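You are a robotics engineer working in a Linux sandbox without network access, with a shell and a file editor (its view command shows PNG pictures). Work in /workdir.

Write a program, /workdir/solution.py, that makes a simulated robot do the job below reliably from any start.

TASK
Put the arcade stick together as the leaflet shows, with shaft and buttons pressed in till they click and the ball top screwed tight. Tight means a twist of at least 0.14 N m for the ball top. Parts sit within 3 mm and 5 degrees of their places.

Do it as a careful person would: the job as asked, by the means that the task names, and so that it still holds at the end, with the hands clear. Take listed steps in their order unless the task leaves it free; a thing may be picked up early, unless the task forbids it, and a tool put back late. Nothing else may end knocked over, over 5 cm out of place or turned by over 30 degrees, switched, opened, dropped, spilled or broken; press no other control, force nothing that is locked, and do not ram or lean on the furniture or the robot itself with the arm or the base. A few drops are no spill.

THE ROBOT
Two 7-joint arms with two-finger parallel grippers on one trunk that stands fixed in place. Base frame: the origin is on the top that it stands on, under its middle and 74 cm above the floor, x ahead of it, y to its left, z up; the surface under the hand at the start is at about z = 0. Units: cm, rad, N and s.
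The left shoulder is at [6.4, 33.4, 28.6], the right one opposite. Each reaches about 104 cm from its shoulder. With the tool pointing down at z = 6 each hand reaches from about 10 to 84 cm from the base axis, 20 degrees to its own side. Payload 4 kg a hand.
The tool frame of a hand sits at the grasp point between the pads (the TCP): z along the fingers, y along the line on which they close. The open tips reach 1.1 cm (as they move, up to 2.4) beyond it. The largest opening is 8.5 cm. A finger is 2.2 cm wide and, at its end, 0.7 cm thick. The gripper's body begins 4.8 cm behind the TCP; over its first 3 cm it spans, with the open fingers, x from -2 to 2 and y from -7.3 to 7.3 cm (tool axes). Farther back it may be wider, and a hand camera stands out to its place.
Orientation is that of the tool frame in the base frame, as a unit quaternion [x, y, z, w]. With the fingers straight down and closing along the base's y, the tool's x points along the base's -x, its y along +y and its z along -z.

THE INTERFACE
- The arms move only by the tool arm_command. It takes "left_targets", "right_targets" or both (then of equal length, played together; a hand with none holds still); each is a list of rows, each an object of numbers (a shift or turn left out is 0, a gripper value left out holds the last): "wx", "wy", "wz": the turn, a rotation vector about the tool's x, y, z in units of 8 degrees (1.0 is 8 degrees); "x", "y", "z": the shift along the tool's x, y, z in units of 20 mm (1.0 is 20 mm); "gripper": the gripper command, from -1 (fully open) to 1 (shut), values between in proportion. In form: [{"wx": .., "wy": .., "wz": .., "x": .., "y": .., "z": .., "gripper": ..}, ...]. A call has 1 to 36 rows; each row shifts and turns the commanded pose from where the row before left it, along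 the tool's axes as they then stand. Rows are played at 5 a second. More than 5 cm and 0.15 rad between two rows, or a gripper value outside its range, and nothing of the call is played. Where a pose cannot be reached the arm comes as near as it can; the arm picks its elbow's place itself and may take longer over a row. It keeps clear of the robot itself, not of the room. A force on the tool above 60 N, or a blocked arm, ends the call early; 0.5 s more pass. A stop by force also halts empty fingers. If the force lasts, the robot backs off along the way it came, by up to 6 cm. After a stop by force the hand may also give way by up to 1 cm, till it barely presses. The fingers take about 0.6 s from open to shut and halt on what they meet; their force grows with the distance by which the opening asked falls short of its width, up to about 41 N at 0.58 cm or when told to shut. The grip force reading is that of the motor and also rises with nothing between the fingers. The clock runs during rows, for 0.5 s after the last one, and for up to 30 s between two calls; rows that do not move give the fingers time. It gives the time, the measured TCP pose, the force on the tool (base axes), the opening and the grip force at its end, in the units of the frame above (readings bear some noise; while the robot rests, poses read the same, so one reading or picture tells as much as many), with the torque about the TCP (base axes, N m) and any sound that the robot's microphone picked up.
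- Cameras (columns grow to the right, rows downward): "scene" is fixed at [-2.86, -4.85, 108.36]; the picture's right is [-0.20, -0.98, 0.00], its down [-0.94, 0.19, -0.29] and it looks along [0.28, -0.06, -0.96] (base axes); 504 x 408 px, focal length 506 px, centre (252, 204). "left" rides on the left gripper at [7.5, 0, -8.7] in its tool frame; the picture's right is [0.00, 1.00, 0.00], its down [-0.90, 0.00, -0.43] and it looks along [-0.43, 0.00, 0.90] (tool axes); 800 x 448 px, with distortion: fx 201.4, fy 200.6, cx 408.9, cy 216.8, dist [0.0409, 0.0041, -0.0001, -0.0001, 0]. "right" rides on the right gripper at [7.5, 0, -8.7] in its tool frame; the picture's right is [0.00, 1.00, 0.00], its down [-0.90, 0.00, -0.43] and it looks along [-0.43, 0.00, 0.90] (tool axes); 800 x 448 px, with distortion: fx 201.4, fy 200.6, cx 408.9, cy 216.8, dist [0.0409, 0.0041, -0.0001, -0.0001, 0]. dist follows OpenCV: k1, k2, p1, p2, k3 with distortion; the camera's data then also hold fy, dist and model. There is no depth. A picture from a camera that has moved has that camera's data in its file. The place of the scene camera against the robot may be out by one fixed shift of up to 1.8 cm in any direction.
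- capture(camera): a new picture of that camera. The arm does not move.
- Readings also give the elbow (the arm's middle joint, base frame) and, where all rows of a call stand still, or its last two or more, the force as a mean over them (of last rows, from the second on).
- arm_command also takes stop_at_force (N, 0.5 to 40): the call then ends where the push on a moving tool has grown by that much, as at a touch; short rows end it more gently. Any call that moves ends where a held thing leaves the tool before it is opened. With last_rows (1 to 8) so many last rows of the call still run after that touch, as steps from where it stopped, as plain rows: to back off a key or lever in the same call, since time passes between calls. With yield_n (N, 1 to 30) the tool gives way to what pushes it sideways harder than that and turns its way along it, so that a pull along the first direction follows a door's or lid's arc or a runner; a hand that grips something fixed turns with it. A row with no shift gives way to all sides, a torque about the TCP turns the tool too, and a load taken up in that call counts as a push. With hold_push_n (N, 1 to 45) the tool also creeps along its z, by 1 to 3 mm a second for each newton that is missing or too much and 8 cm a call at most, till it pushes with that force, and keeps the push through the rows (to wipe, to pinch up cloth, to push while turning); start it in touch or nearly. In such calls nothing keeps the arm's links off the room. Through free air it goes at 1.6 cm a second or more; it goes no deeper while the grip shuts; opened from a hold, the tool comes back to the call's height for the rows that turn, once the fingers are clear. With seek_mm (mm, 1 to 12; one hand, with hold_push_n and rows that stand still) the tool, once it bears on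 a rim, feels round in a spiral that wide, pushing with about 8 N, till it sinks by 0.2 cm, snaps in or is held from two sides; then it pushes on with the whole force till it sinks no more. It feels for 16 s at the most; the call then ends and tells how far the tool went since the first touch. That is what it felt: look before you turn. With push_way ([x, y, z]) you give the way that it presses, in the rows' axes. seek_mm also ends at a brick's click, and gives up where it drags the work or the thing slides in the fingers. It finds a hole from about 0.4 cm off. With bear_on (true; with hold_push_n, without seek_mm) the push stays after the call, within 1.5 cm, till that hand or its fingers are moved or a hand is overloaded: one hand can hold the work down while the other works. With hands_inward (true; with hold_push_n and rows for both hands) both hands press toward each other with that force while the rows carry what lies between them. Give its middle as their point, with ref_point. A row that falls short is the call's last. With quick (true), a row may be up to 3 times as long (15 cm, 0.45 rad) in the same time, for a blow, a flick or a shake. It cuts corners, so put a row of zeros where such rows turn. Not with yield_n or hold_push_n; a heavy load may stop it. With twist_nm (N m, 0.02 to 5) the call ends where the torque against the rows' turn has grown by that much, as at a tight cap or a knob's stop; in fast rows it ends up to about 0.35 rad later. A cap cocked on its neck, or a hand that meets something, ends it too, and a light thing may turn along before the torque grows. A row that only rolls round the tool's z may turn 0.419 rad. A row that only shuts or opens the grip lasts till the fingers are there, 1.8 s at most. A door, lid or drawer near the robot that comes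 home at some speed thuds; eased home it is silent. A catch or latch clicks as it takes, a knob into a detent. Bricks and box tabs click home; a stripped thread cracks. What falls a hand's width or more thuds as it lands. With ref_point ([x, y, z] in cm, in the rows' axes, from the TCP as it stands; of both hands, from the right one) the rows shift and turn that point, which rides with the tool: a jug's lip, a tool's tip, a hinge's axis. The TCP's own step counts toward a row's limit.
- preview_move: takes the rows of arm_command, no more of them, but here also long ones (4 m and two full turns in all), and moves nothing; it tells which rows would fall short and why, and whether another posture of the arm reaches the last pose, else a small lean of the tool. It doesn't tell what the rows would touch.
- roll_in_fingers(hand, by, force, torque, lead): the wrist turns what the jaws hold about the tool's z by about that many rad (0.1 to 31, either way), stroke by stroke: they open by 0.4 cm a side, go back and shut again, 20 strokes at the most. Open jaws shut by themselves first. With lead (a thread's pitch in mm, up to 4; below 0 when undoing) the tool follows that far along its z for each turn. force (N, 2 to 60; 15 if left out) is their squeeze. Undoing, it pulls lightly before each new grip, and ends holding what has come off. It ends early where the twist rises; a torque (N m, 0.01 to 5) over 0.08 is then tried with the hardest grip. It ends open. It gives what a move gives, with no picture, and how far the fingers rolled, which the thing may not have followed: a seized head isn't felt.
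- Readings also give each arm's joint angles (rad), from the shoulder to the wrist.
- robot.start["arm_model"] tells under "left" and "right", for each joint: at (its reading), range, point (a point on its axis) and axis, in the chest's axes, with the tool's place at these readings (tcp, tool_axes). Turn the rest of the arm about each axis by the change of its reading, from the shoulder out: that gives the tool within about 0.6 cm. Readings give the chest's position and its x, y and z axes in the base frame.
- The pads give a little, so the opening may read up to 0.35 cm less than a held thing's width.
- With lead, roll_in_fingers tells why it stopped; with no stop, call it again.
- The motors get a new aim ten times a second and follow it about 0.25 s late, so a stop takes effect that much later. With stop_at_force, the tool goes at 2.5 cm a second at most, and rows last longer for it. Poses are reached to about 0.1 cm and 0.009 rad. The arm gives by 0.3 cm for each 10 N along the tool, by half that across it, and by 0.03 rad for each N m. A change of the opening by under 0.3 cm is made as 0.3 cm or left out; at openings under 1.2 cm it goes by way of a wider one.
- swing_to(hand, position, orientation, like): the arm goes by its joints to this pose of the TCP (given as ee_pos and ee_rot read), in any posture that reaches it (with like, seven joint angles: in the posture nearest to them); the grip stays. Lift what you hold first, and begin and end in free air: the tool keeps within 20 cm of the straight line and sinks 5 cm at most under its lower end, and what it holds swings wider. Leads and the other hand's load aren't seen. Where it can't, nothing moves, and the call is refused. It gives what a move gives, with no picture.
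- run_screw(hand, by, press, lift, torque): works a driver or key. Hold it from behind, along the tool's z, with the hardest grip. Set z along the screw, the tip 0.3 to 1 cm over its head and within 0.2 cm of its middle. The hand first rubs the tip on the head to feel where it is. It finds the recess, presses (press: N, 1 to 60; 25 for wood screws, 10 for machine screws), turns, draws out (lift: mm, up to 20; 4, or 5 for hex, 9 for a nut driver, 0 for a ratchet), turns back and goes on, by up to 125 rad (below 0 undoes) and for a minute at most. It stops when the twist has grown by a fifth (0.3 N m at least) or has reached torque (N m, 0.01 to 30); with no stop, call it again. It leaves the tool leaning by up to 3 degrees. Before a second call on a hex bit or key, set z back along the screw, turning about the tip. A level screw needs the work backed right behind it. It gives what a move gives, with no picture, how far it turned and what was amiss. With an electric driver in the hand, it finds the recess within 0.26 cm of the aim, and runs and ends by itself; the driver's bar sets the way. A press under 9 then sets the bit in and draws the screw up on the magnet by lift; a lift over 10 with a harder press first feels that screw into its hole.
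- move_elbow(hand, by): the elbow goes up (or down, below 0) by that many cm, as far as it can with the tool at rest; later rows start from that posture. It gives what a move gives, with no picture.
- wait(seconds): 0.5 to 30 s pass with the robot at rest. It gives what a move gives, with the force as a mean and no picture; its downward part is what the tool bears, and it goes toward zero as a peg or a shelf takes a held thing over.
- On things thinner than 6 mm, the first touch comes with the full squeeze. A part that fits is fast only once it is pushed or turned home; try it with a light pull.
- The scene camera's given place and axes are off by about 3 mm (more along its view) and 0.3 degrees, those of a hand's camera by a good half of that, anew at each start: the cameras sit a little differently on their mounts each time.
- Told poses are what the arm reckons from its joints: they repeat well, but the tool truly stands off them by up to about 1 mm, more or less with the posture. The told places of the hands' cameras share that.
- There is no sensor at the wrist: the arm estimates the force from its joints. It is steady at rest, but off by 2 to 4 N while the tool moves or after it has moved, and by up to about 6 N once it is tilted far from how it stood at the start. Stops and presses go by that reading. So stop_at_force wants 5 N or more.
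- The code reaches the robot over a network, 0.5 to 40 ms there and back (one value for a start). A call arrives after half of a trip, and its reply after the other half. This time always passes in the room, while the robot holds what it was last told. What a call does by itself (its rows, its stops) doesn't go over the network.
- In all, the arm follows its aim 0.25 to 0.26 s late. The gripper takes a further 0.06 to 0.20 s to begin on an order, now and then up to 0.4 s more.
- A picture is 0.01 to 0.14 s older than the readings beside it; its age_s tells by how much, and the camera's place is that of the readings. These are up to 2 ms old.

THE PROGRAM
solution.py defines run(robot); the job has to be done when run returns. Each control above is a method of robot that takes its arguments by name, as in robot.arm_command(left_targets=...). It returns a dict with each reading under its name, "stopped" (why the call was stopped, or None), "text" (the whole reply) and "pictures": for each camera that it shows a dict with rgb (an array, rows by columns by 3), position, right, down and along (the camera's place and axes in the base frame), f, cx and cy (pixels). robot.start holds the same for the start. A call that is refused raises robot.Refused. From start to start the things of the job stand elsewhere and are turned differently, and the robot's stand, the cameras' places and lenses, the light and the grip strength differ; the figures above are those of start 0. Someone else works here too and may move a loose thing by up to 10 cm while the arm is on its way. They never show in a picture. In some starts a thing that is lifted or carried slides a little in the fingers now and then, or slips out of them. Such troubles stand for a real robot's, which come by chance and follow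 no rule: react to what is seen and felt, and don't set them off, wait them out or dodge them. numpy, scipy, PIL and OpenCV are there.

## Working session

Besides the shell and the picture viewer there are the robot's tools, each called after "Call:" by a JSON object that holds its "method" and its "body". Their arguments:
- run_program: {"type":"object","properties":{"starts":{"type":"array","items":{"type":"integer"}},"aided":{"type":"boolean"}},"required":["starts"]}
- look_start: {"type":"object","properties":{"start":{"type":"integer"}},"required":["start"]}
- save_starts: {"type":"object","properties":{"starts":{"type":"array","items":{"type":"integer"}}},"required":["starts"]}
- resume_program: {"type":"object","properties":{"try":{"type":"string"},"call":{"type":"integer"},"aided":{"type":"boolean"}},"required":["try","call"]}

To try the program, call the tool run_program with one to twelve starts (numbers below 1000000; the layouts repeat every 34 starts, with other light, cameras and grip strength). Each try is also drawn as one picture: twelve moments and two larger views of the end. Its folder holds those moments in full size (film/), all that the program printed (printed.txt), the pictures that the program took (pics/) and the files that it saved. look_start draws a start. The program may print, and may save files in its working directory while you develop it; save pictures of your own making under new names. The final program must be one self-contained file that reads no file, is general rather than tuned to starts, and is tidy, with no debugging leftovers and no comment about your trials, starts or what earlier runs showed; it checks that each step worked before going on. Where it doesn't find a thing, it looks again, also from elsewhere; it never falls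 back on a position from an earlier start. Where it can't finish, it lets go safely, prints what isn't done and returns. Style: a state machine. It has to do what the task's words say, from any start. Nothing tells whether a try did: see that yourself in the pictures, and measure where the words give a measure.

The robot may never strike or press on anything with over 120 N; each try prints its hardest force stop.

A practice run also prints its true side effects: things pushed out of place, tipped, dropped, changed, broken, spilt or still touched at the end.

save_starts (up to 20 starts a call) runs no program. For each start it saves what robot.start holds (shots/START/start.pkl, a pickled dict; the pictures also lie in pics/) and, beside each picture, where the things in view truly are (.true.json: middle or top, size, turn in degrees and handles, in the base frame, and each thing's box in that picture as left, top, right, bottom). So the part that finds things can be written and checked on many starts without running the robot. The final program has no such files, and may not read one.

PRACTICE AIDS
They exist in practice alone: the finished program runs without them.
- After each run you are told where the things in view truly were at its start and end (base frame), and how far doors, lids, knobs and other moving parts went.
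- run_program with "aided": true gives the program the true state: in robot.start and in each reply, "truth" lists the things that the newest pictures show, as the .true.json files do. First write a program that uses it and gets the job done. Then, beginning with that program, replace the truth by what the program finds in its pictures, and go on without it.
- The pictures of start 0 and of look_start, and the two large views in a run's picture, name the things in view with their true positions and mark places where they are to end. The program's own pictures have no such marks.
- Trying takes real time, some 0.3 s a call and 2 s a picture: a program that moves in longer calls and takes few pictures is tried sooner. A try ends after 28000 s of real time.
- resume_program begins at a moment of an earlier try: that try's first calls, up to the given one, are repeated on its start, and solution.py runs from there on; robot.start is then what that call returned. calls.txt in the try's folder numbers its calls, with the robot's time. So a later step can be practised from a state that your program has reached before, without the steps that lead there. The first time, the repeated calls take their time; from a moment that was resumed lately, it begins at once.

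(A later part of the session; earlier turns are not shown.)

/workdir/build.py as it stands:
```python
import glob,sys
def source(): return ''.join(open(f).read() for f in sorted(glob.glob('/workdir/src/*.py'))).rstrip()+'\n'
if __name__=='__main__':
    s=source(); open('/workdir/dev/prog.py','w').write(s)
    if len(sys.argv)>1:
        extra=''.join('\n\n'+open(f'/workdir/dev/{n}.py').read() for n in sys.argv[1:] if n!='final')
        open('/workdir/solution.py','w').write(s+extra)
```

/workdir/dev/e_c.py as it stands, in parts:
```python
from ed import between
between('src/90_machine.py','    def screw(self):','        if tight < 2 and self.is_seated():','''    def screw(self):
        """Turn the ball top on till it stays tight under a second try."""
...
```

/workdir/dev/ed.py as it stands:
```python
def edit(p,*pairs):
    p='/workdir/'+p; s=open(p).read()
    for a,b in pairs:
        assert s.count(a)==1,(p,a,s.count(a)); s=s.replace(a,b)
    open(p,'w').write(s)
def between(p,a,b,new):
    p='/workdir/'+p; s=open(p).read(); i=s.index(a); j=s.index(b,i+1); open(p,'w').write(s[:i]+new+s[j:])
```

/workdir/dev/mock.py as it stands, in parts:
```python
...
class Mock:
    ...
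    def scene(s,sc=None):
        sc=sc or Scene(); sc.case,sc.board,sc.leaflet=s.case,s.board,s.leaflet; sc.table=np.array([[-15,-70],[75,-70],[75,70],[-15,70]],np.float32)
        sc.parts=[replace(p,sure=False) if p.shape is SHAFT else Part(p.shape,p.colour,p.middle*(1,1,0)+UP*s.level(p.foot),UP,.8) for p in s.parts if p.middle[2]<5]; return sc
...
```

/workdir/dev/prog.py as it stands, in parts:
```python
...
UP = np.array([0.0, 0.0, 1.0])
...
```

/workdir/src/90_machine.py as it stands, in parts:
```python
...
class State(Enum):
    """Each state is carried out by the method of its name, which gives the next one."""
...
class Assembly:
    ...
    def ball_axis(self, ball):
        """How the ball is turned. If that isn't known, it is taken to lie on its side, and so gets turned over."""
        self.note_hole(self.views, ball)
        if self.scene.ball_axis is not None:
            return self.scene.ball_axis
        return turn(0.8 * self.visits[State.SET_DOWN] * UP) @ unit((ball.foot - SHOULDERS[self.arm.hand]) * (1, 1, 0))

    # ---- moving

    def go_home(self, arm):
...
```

```bash
cd /workdir/runs; awk '/step 13/{f=1} f' 031_start127/log.txt | awk '/^SCREW/{exit} {print}' | grep -v "capture\|fit_case" | sed -E "s/ q\[[^]]*\]//; s/\| [a-z]* joints allow[^|]*//" | cut -c1-190 | head -n 130
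```

```text
CHOOSE step 13 call 407 t=536
    grip right cost 1.3 p[47.38  9.24  2.82] yp[0. 0.] open 5.7
INSPECT step 13 call 407 t=536
  409 538.9 arm_ r n8 p[47.38  9.1  12.74] y-0.5/0.2/0.1 F[-1 -1  1] g5.69  
    identify: red ball top mid[47.33  9.13  1.7 ] ax[ 0. -0.  1.] s0.78~ ball top err[-0.07  0.03 -0.  ] tilt 0 (0.01s)
    grip right cost 0.7 p[47.33  9.13  2.82] yp[0. 0.] open 5.7
AIM step 13 call 410 t=539
  412 541.2 arm_ r n7 p[47.29  9.19  6.76] y-0.0/0.2/0.1 F[ 1 -1  0] g5.69  
    identify: red ball top mid[47.32  9.11  1.7 ] ax[ 0. -0.  1.] s0.79~ ball top err[-0.08  0.01 -0.  ] tilt 0 (0.02s)
    grip right cost 0.7 p[47.32  9.11  2.82] yp[0. 0.] open 5.7
GRASP step 13 call 413 t=541
  414 542.2 arm_ r n1 p[47.28  9.22  6.8 ] y-0.0/0.2/0.1 F[ 1  0 -1] g5.69  
  415 544.8 arm_ r n10 p[47.32  9.15  2.67] y-0.0/0.2/0.1 F[0 1 1] g5.69 {'stop_at_force': 8} 
  416 546.4 arm_ r n1 p[47.33  9.16  2.67] y-0.0/0.2/0.1 F[0 1 1] g3.37  
CARRY step 13 call 416 t=546
  418 550.8 arm_ r n19 p[32.21  5.71 14.9 ] y-90.2/0.3/-0.0 F[0 0 0] g3.31  
ALIGN step 13 call 418 t=551
    find_load: foot [-0.   -0.    2.67]->[-0.08 -0.07  2.67] slant 0.2->0.2 s0.65 ~ ball top err[-0.06  0.04  0.03] tilt 7 (0.01s)
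    aim [32.29  5.67 12.77]
INSERT step 13 call 419 t=551
  420 551.6 arm_ r n1 p[32.23  5.72 14.91] y-90.2/0.3/-0.0 F[0 0 0] g3.31  
  421 553.0 arm_ r n4 p[32.26  5.74 13.68] y-90.2/0.3/-0.2 F[1 0 0] g3.31 {'stop_at_force': 7} 
  422 554.7 arm_ r n5 p[32.27  5.81 13.17] y-90.2/0.3/-0.2 F[-1 -1  1] g3.31 {'stop_at_force': 7} stopped in row 5 (right hand): the force on the tool changed by as much as was asked; the co
THREAD step 13 call 422 t=555
  423 558.0 arm_ r n14 p[32.55  5.79 13.18] y-159.0/0.3/-0.3 F[2 0 5] g3.31 {'hold_push_n': 6} 
  424 559.1 arm_ r n3 p[32.26  5.77 13.21] y-159.1/0.4/-0.3 F[0 1 1] g3.31  
  425 561.3 arm_ r n8 p[32.26  5.76 14.15] y-159.1/0.4/-0.3 F[-2 -1  1] g3.31 {'stop_at_force': 6} 
CARRY step 13 call 425 t=561
  427 562.7 arm_ r n4 p[32.32  5.5  14.79] y-159.1/0.3/-0.3 F[-1  0  0] g3.31  
ALIGN step 13 call 427 t=563
    find_load: foot [-0.08 -0.07  2.67]->[-0.15 -0.03  2.67] slant 0.2->0.2 s0.74 ~ ball top err[-0.12 -0.03  0.02] tilt 7 (0.04s)
    aim [32.4   5.65 12.77]
INSERT step 13 call 428 t=563
  429 563.7 arm_ r n2 p[32.45  5.57 14.75] y-159.1/0.3/-0.3 F[-1  0  1] g3.31  
  430 565.1 arm_ r n4 p[32.46  5.62 13.52] y-159.1/0.3/-0.3 F[ 0 -1  0] g3.31 {'stop_at_force': 7} 
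  431 566.5 arm_ r n5 p[32.45  5.57 13.12] y-159.1/0.3/-0.2 F[-1 -1  2] g3.37 {'stop_at_force': 7} stopped in row 5 (right hand): the force on the tool changed by as much as was asked; the c
THREAD step 13 call 431 t=566
  432 569.9 arm_ r n14 p[32.32  5.53 13.11] y132.1/-0.1/0.2 F[-4 -4  6] g3.37 {'hold_push_n': 6} 
  433 571.1 arm_ r n3 p[32.42  5.55 13.35] y132.1/0.1/-0.2 F[-1  0  1] g3.37  
  434 573.1 arm_ r n7 p[32.36  5.53 14.04] y132.1/0.1/-0.2 F[-1  1  1] g3.31 {'stop_at_force': 6} 
CARRY step 13 call 434 t=573
  436 576.3 arm_ r n13 p[32.44  5.61 14.78] y-165.1/0.1/-0.1 F[0 0 1] g3.31  
ALIGN step 13 call 436 t=576
    find_load: foot [-0.15 -0.03  2.67]->[-0.18  0.    2.67] slant 0.2->0.2 s0.75 ~ ball top err[-0.12 -0.04  0.01] tilt 7 (0.03s)
    aim [32.31  5.65 12.77]
INSERT step 13 call 437 t=576
  438 577.3 arm_ r n2 p[32.44  5.61 14.78] y-165.1/0.1/-0.1 F[0 0 1] g3.31  
  439 578.6 arm_ r n4 p[32.37  5.62 13.56] y-165.1/0.1/-0.1 F[ 1 -1  0] g3.31 {'stop_at_force': 7} 
  440 580.2 arm_ r n5 p[32.43  5.59 13.16] y-165.1/0.1/0.0 F[-1 -1  1] g3.37 {'stop_at_force': 7} stopped in row 5 (right hand): the force on the tool changed by as much as was asked; the co
THREAD step 13 call 440 t=580
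  441 583.5 arm_ r n14 p[32.25  5.57 13.21] y126.4/0.1/-0.1 F[-2 -2  5] g3.37 {'hold_push_n': 6} 
  442 584.6 arm_ r n3 p[32.26  5.57 13.21] y126.5/0.1/0.1 F[-2 -1 -1] g3.37  
  443 586.8 arm_ r n8 p[32.38  5.56 14.19] y126.4/0.2/-0.2 F[0 0 0] g3.37 {'stop_at_force': 6} 
CARRY step 13 call 443 t=587
SET_DOWN step 13 call 443 t=587
  445 590.1 arm_ r n13 p[15.09  9.88  4.17] y149.7/0.0/0.0 F[-1 -1  0] g3.37  
  446 592.0 arm_ r n7 p[15.13  9.96  2.77] y149.7/0.1/-0.0 F[1 0 3] g3.37 {'stop_at_force': 6} 
  447 592.9 arm_ r n1 p[15.12  9.93  2.64] y149.7/0.1/0.1 F[0 0 2] g4.39  
  448 594.1 arm_ r n3 p[15.06  9.92  6.35] y149.7/0.0/0.0 F[-1 -1  0] g4.39  
CHOOSE step 13 call 448 t=594
    grip right cost 0.3 p[14.98 10.04  2.92] yp[150.   0.] open 5.7
INSPECT step 13 call 448 t=594
  450 596.4 arm_ r n6 p[14.95 10.01 12.87] y149.7/0.0/0.0 F[-1  0  1] g5.69  
    identify: red ball top mid[15.03 10.14  1.7 ] ax[ 0. -0.  1.] s0.84~ ball top err[-0.07  0.04 -0.  ] tilt 0 (0.01s)
SEEK_HOLE step 13 call 451 t=596
  453 600.3 arm_ r n14 p[15.83  7.49  6.26] y108.2/-20.1/-0.3 F[1 0 1] g8.51  
  456 604.4 arm_ r n17 p[17.75  9.54  6.18] y167.6/-20.0/-0.0 F[-1 -1  2] g8.48  
  459 608.6 arm_ r n17 p[16.93 12.19  6.32] y-133.0/-20.0/-0.3 F[0 0 0] g8.51  
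  462 614.2 arm_ r n25 p[12.29 10.8   6.33] y-13.7/-20.3/-0.0 F[0 1 1] g8.48  
AIM step 13 call 463 t=614
  465 617.6 arm_ r n14 p[14.99 10.2   7.16] y-56.0/-25.2/-0.1 F[-1 -1  1] g5.69  
    identify: red ball top mid[15.03 10.13  1.7 ] ax[ 0. -0.  1.] s0.84~ ball top err[-0.07  0.03 -0.  ] tilt 0 (0.02s)
    grip right cost 22.6 p[14.97 10.23  3.97] yp[-56. -25.] open 5.7
GRASP step 13 call 466 t=618
  467 618.9 arm_ r n1 p[14.98 10.25  7.2 ] y-56.0/-25.1/-0.1 F[-1  0  1] g5.69  
  468 621.0 arm_ r n8 p[15.   10.23  3.99] y-56.0/-25.1/-0.1 F[-1  1 -1] g5.69 {'stop_at_force': 8} 
  469 622.2 arm_ r n1 p[15.   10.22  3.98] y-56.0/-25.1/-0.1 F[-1  0  0] g3.37  
CARRY step 13 call 469 t=622
SET_DOWN step 13 call 469 t=622
  471 628.4 arm_ r n28 p[ 47.45 -36.65   4.06] y-90.2/45.0/0.2 F[-2  0  0] g3.37  
  472 630.4 arm_ r n7 p[ 47.42 -36.68   2.65] y-90.3/45.1/0.2 F[-2  0  4] g3.37 {'stop_at_force': 6} 
  473 631.3 arm_ r n1 p[ 47.43 -36.68   2.52] y-90.3/45.1/0.2 F[-2  0  1] g4.36  
  474 632.4 arm_ r n3 p[ 47.4  -36.64   6.25] y-90.3/45.1/0.2 F[-2 -1  0] g4.36  
CHOOSE step 13 call 474 t=632
    grip right cost 3.4 p[ 47.43 -34.12   2.87] yp[-90. -20.] open 5.7
INSPECT step 13 call 474 t=632
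  476 636.6 arm_ r n15 p[ 47.33 -34.17  12.79] y-89.8/-20.0/-0.1 F[ 1 -1  0] g5.76  
    identify: red ball top mid[ 47.68 -35.96   1.7 ] ax[-0. -0.  1.] s0.50~ ball top err[-0.12  0.64  0.1 ] tilt 138 (0.02s)
    grip right cost 32.9 p[ 47.4  -37.     2.72] yp[ 75. -45.] open 5.7
AIM step 13 call 477 t=637
  479 644.6 arm_ r n34 p[ 47.31 -37.05   7.  ] y74.9/-45.1/-0.1 F[-1  0  1] g5.76  
    identify: red ball top mid[ 47.78 -36.59   1.7 ] ax[-0. -0.  1.] s0.84~ ball top err[-0.02  0.01  0.1 ] tilt 138 (0.02s)
    grip right cost 28.1 p[ 47.4  -37.59   2.72] yp[ 70. -45.] open 5.7
GRASP step 13 call 480 t=645
  481 646.1 arm_ r n2 p[ 47.32 -37.66   7.04] y69.4/-45.1/-0.1 F[-3  1  0] g5.76  
  482 648.6 arm_ r n10 p[ 47.34 -37.61   2.68] y69.4/-45.1/-0.1 F[-3  2 -1] g5.76 {'stop_at_force': 8} 
  483 649.8 arm_ r n1 p[ 47.35 -37.61   2.73] y69.4/-45.1/-0.1 F[-3  1 -1] g3.37  
CARRY step 13 call 483 t=650
SET_DOWN step 13 call 483 t=650
  485 657.6 arm_ r n36 p[48.92  6.81 17.96] y-77.6/24.5/0.4 F[-2  0  1] g3.37  
  486 662.6 arm_ r n22 p[10.41 12.73  4.02] y29.8/59.9/-0.2 F[ 2 -3 -1] g3.37  
  487 664.5 arm_ r n7 p[10.41 12.69  2.52] y29.8/59.9/-0.2 F[ 3 -3  1] g3.37 {'stop_at_force': 6} 
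  488 665.4 arm_ r n1 p[10.42 12.77  2.5 ] y29.7/59.9/-0.3 F[ 2 -2  2] g4.45  
  489 666.5 arm_ r n3 p[10.47 12.74  6.31] y29.8/59.8/-0.2 F[ 3 -2  0] g4.45  
CHOOSE step 13 call 489 t=666
    grip right cost 11.9 p[ 9.26 12.03  2.9 ] yp[30.  0.] open 5.7
INSPECT step 13 call 489 t=666
  491 670.7 arm_ r n15 p[ 9.32 12.02 12.94] y29.5/0.1/-0.1 F[-1  0  0] g5.76  
  492 672.6 move r n0 p[ 9.29 12.03 12.93] y29.5/0.1/-0.1 F[-2 -1  0] g5.76 {'by': 15} right hand out of reach, approached as far as the arm can: row 1
    identify: red ball top mid[ 8.96 11.84  1.7 ] ax[-0. -0.  1.] s0.79~ ball top err[-0.04  0.04 -0.  ] tilt 43 (0.01s)
    grip right cost 10.8 p[ 8.96 11.84  2.82] yp[30.  0.] open 5.7
AIM step 13 call 493 t=673
  495 675.1 arm_ r n7 p[ 9.04 11.84  6.86] y29.5/0.1/-0.1 F[0 0 0] g5.76  
    identify: red ball top mid[ 8.97 11.85  1.7 ] ax[-0. -0.  1.] s0.77~ ball top err[-0.03  0.05 -0.  ] tilt 43 (0.02s)
    grip right cost 10.8 p[ 8.97 11.85  2.82] yp[30.  0.] open 5.7
GRASP step 13 call 496 t=675
  497 676.3 arm_ r n1 p[ 9.04 11.85  6.95] y29.5/0.0/-0.1 F[0 0 0] g5.76  
  498 678.8 arm_ r n10 p[ 9.01 11.84  2.9 ] y29.5/0.1/-0.1 F[ 0 -1  1] g5.76 {'stop_at_force': 8} 
  499 680.5 arm_ r n1 p[ 9.01 11.82  2.9 ] y29.5/0.1/-0.1 F[ 0 -1  1] g3.40  
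CARRY step 13 call 499 t=680
SET_DOWN step 13 call 499 t=680
  501 684.7 arm_ r n18 p[15.69  9.88  4.24] y-15.2/31.6/0.1 F[0 0 3] g3.37  
  502 686.6 arm_ r n7 p[15.7   9.89  2.89] y-15.1/31.7/0.0 F[ 1 -3  4] g3.37 {'stop_at_force': 6} 
  503 687.8 arm_ r n1 p[15.69  9.87  2.67] y-15.1/31.7/0.0 F[ 0 -2  1] g4.45  
  504 688.9 arm_ r n3 p[15.72  9.86  6.48] y-15.2/31.6/0.1 F[ 0 -1  1] g4.45  
CHOOSE step 13 call 504 t=689
    grip right cost 0.9 p[15.05 10.07  3.  ] yp[0. 0.] open 5.7
INSPECT step 13 call 504 t=689
  506 692.3 arm_ r n11 p[15.15 10.07 13.07] y-0.2/-0.0/-0.1 F[-1 -1  1] g5.72  
    identify: red ball top mid[15.35 10.08  1.7 ] ax[ 0. -0.  1.] s0.80~ ball top err[-0.05 -0.02 -0.  ] tilt 0 (0.01s)
```

```bash
cd /workdir/runs; f(){ awk -v s="step $2 " -v n="step $(($2+1)) " 'index($0,s){f=1} index($0,n){exit} f' $1/log.txt | grep -v "capture\|fit_case" | sed -E "s/ q\[[^]]*\]//; s/\| [a-z]* joints allow[^|]*//" | cut -c1-${4:-210} | head -n $3; }; echo == 133; f 031_start133 12 34; echo == 121; f 031_start121 4 12 300; echo == 134; f 031_start134 12 3; grep "parts:" 031_start134/log.txt | cut -c1-700; echo == 130; grep "parts:" 031_start130/log.txt | cut -c1-700
```

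```text
== 133
CHOOSE step 12 call 338 t=440
  340 444.2 arm_ l n18 p[47.11 42.02 33.96] y90.0/0.3/0.0 F[-1 -1  0] g6.99  
    grip right cost 1.7 p[22.12  9.59  2.87] yp[-15.   0.] open 4.3
INSPECT step 12 call 340 t=444
  342 448.4 arm_ r n18 p[21.91  9.56 12.86] y-14.9/-0.0/-0.3 F[1 2 2] g4.32  
    identify: black dust collar mid[22.49  9.56  0.55] ax[-0.  0.  1.] s0.95~ dust collar err[ 0.09 -0.04 -0.05] tilt 0 (0.02s)
    grip right cost 0.3 p[22.49  9.56  2.87] yp[-15.   0.] open 4.3
AIM step 12 call 343 t=448
  345 450.9 arm_ r n8 p[22.54  9.53  6.66] y-14.9/-0.0/-0.3 F[-1  2  1] g4.32  
    identify: black dust collar mid[21.9  10.    1.72] ax[ 0.4  -0.58  0.71] s0.39~ dust collar err[-0.   -1.6   1.12] tilt 0 (0.33s)
    identify: black dust collar mid[22.23 10.53  0.55] ax[-0.  0.  1.] s0.91~ dust collar err[ 0.33 -1.07 -0.05] tilt 0 (0.03s)
    grip right cost 0.3 p[22.23 10.53  2.87] yp[-15.   0.] open 4.3
GRASP step 12 call 346 t=451
  347 452.5 arm_ r n2 p[22.28 10.49  6.73] y-14.9/-0.0/-0.3 F[0 2 1] g4.32  
  348 454.8 arm_ r n9 p[22.35 10.48  2.87] y-14.9/-0.0/-0.3 F[-1  1  2] g4.32 {'stop_at_force': 8} 
  349 455.9 arm_ r n1 p[22.33 10.47  2.85] y-14.9/-0.0/-0.3 F[-1  1  2] g0.00  
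  350 457.1 arm_ r n1 p[22.33 10.46  2.84] y-14.9/-0.0/-0.3 F[-1  1  2] g4.36  
RECOVER step 12 call 350 t=457
  351 463.2 arm_ r n28 p[22.32 10.54 16.1 ] y-14.9/-0.1/-0.2 F[0 2 2] g4.36 {'stop_at_force': 30} 
CHOOSE step 12 call 351 t=463
    grip right cost 2.7 p[22.23 10.53  2.87] yp[-45.   0.] open 4.3
INSPECT step 12 call 351 t=463
  353 465.8 arm_ r n8 p[22.32 10.51 12.86] y-44.7/-0.3/-0.2 F[-1  1  2] g4.36  
    identify: black dust collar mid[21.04 10.8   0.55] ax[-0. -0.  1.] s0.10~ dust collar err[-0.06 -3.8  -0.05] tilt 0 (0.24s)
CHOOSE step 12 call 354 t=466
  356 470.9 arm_ r n19 p[ 47.28 -41.98  34.14] y-89.9/0.0/-0.2 F[0 2 2] g4.36  
    grip left cost 4.5 p[21.34 14.36  2.86] yp[105.  -5.] open 4.3
INSPECT step 12 call 356 t=471
  358 474.5 arm_ l n15 p[21.32 14.39 12.86] y104.7/-5.2/0.1 F[0 0 1] g4.28  
    identify: black dust collar mid[21.14 14.56  0.55] ax[ 0. -0.  1.] s0.92~ dust collar err[ 0.04 -0.04 -0.05] tilt 0 (0.02s)
    grip left cost 2.4 p[21.18 14.4   2.86] yp[105.  -5.] open 4.3
AIM step 12 call 359 t=474
  361 476.7 arm_ l n7 p[21.2  14.42  6.79] y104.7/-5.1/0.2 F[-1  0  1] g4.28  
    identify: black dust collar mid[21.14 14.57  0.55] ax[ 0. -0.  1.] s0.88~ dust collar err[ 0.04 -0.03 -0.05] tilt 0 (0.02s)
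== 121
CHOOSE step 4 call 113 t=149
  115 152.3 arm_ r n11 p[ 47.05 -41.98  33.98] y-89.8/0.0/0.0 F[0 1 1] g0.00  
  117 156.3 arm_ l n17 p[ 33.36 -16.67  20.99] y4.4/-0.1/-0.1 F[ 1  0 -1] g8.52  
  120 159.1 arm_ l n11 p[ 33.38 -16.65  13.99] y67.3/-0.0/-0.2 F[1 1 1] g8.52  
  123 162.1 arm_ l n12 p[ 33.41 -16.66  17.91] y136.0/0.2/-0.1 F[ 0  0 -1] g8.52  
    grip left cost 5.6 p[ 14.76 -22.67   3.38] yp[0. 0.] open 5.6
INSPECT step 4 call 124 t=162
  125 preview n24 left hand would fall short: row 18, 19, 20 (row 18: the arm would meet the other arm; short by 0.4 cm and 0.052 rad; another posture of the arm reaches the last pose)
RECOVER step 4 call 125 t=162
  126 163.7 arm_ l n4 p[ 33.38 -16.66  18.94] y136.0/0.2/-0.1 F[ 0  0 -1] g8.52 {'stop_at_force': 30} 
CHOOSE step 4 call 126 t=164
    grip left cost 6.2 p[ 14.76 -22.67   3.38] yp[120.   0.] open 5.6
== 134
CHOOSE step 12 call 318 t=414
  320 417.4 arm_ l n14 p[46.93 41.97 34.04] y90.2/-0.1/-0.2 F[0 1 0] g7.04  
    grip right cost 3.9 p[16.43 20.44  2.87] yp[0. 0.] open 4.3
    parts: black small button [47. 34.] 1.9; green large button [ 10. -21.] 1.6; blue large button [ 28. -45.] 2.3; red ball top [ 17. -18.] 1.4; black dust collar [16. 20.] 2.1; red ball top [ 22. -27.] 2.4; blue large button [ 43. -45.] 2.2; white small button [16. 14.] 1.3; yellow large button [ 39. -30.] 2.2; red ball top [51. 18.] 1.3; black sleeve [46. -2.] 1.1; yellow large button [ 52. -42.] 1.2; green large button [ 49. -14.] 0.6; metal shaft [40. 30.] 0.4
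    parts: black dust collar [19. 11.] 3.1; red ball top [51. 18.] 1.7
== 130
    parts: black dust collar [11. 19.] 1.4; red ball top [33. 31.] 2.7; black sleeve [47. 29.] 2.1; yellow large button [13.  7.] 1.7; black small button [21. 36.] 2.3; red ball top [ 42. -23.] 2.2; green large button [  9. -14.] 1.2; blue large button [ 38. -38.] 2.2; blue large button [ 23. -13.] 1.3; yellow large button [ 18. -26.] 2.2; green large button [ 57. -20.] 1.5; white small button [47. 13.] 0.5; red ball top [47. -5.] 0.9; metal shaft [33. 43.] 0.4
    parts: red ball top [47. -5.] 1.5; black sleeve [47. 29.] 1.9; blue large button [ 38. -38.] 2.3; red ball top [34. 31.] 2.5; blue large button [ 24. -13.] 2.9; yellow large button [13.  8.] 2.8; black small button [21. 36.] 1.8; red ball top [ 42. -22.] 1.9; black dust collar [11. 19.] 2.6; yellow large button [ 18. -26.] 2.0; green large button [  9. -13.] 2.6; green large button [ 57. -20.] 1.0; white small button [47. 13.] 1.2; metal shaft [33. 43.] 0.4
    parts: black dust collar [11. 19.] 1.5; red ball top [33. 31.] 2.7; black sleeve [47. 29.] 2.1; blue large button [ 34. -42.] 2.3; red ball top [ 42. -22.] 2.4; yellow large button [ 18. -26.] 2.4; metal shaft [33. 43.] 0.4
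```

```bash
cd /workdir/dev; cat > e_e.py <<'EOF'
from ed import edit
edit('src/90_machine.py',
("""            if self.scene.ball_axis is not None:
                break
        return State.AIM
""","""            if self.scene.ball_axis is not None:
                return State.AIM
        if self.visits[State.SEEK_HOLE] % 2:    # it may stand on its hole: try that, and turning it over, by turns
            self.scene.ball_axis = UP
        return State.AIM
"""))
EOF
python e_e.py; cd ..; python build.py final; awk 'length>120{print FILENAME": "FNR}' src/*.py; grep -n "ball_axis" src/*.py | cut -c1-150; sed -n 1,65p dev/mock.py | grep -n -i "ball\|hole" | cut -c1-220; sed -n 76,140p dev/mock.py | grep -n -i "ball\|hole" | cut -c1-220
```

```text
src/60_scene.py:13:        self.ball_axis = UP     # where its hole can't be seen, the ball stands on it; None once it has rolled
src/90_machine.py:212:            part = part.turned_to(self.ball_axis(part))
src/90_machine.py:225:            self.scene.ball_axis = -hole
src/90_machine.py:227:    def ball_axis(self, ball):
src/90_machine.py:230:        if self.scene.ball_axis is not None:
src/90_machine.py:231:            return self.scene.ball_axis
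src/90_machine.py:337:        return State.SEEK_HOLE if self.step.shape is BALL and self.scene.ball_axis is None else State.AIM
src/90_machine.py:349:            if self.scene.ball_axis is not None:
src/90_machine.py:352:            self.scene.ball_axis = UP
src/90_machine.py:401:        if part.shape is BALL and self.scene.ball_axis is not None:
src/90_machine.py:402:            self.scene.ball_axis = UP if part.axis[2] > 0.94 else part.axis    # it rolls onto its flat
src/90_machine.py:411:        if found is None or step.shape is BALL and self.scene.ball_axis is not UP:
src/90_machine.py:497:            self.scene.ball_axis = None
src/90_machine.py:565:            scene.ball_axis = None
4:NAMES={'large':LARGE,'small':SMALL,'lever':SHAFT,'shaft':SLEEVE,'dust':COLLAR,'ball':BALL}
15:                S=NAMES[k]; c=cols[S].pop() if S in cols else {SHAFT:'metal',BALL:'red'}.get(S,'black'); a=np.radians(t['tilt']); y=np.radians(t['yaw'])
32:        to={LARGE:0 if t<42 else 83 if t<140 else 180,SMALL:0 if t<36 else 83 if t<145 else 180,SHAFT:0 if t<5 else 90,SLEEVE:0 if t<19 else 90 if t<161 else 180,COLLAR:0 if t<79 else 145 if t<130 else 180,BALL:0 if t
9:        M.last=c[0]; return replace(c[0].turned_to(UP) if c[0].shape is BALL else c[0],score=.8)
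10:    def find_hole(views,ball):
11:        return -M.last.axis if any(-M.last.axis@unit(v.eye-ball.pivot)>.5 for v in views) else None
13:        p=M.held[M.cam]; return replace(p.turned_to(load.axis) if p.shape is BALL else p,score=.8)
14:    prog.identify=identify; prog.find_shaft=lambda views,near,reach:identify(views,near,'metal',[],[],reach); prog.find_hole=find_hole; prog.find_load=find_load
```

```bash
cd /workdir && ls && wc -l solution.py && cd dev && (timeout 500 python mock.py 0 13 19 2>&1 | tail -20)
```

```text
build.py
dev
lay.png
m.png
m0.png
m1.png
m2.png
pics
runs
shots
solution.py
src
src_019
src_022
src_026
src_027
src_028
start0
truth.py
2135 solution.py
13 OK  14 t412 strain 0.95 cpu 29 [] 0sur 13set 13set 
19 OK  14 t378 strain 0.99 cpu 25 [] 0sur 2set 
```

```bash
cd /workdir/dev && (timeout 550 python mock.py 0.3 13 5 8 2>&1 | tail -20); cd /workdir && python build.py final && md5sum solution.py && grep -n "truth\|open(" solution.py | head
```

```text
13 OK  14 t927 strain 1.16 cpu 58 ['small@0/0', 'large@83/6', 'large@0/0', 'large@0/0', 'ball@101/0', 'ball@47/6', 'ball@109/0', 'ball@70/0', 'ball@90/0'] 0sur 0see 0sur 3see 3set 7see 7sur 8see 8sur 13set 13set 13see 13sur 13see 13set 13see 13sur 13set 13set 13see 13sur 13set 13see 13sur 13set 13set 
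5 OK  14 t1846 strain 0.99 cpu 97 ['small@83/6', 'small@83/6', 'small@83/0', 'small@83/0', 'small@0/0', 'large@83/6', 'large@83/0', 'large@180/0', 'large@83/0', 'large@0/0', 'sleeve@90/0', 'sleeve@90/6', 'sleeve@90/0', 'sleeve@0/0', 'sleeve@90/0', 'sleeve@90/0', 'sleeve@90/0', 'sleeve@90/0', 'sleeve@90/0', 'sleeve@90/0', 'sleeve@90/0', 'sleeve@0/0', 'sleeve@90/6', 'dust@145/0', 'ball@100/0', 'ball@32/0', 'ball@62/0', 'ball@61/0'] 0sur 1see 1set 1see 1set 1see 1sur 1set 1see 1sur 1set 1see 1sur 3see 3set 3see 3sur 5see 5sur 6set 7set 7see 7sur 7set 7see 7sur 9set 11set 11see 11s 
8 OK  14 t713 strain 1.05 cpu 42 ['small@83/0', 'large@83/0', 'large@83/0', 'large@83/0', 'large@83/0', 'dust@0/0'] 0sur 1see 1sur 1set 4see 4sur 5see 5sur 6set 7set 7see 7sur 7set 7see 7sur 7set 12set 12see 12sur 
4e586e1bc38bfd08728876fdac5ccf01  solution.py
```

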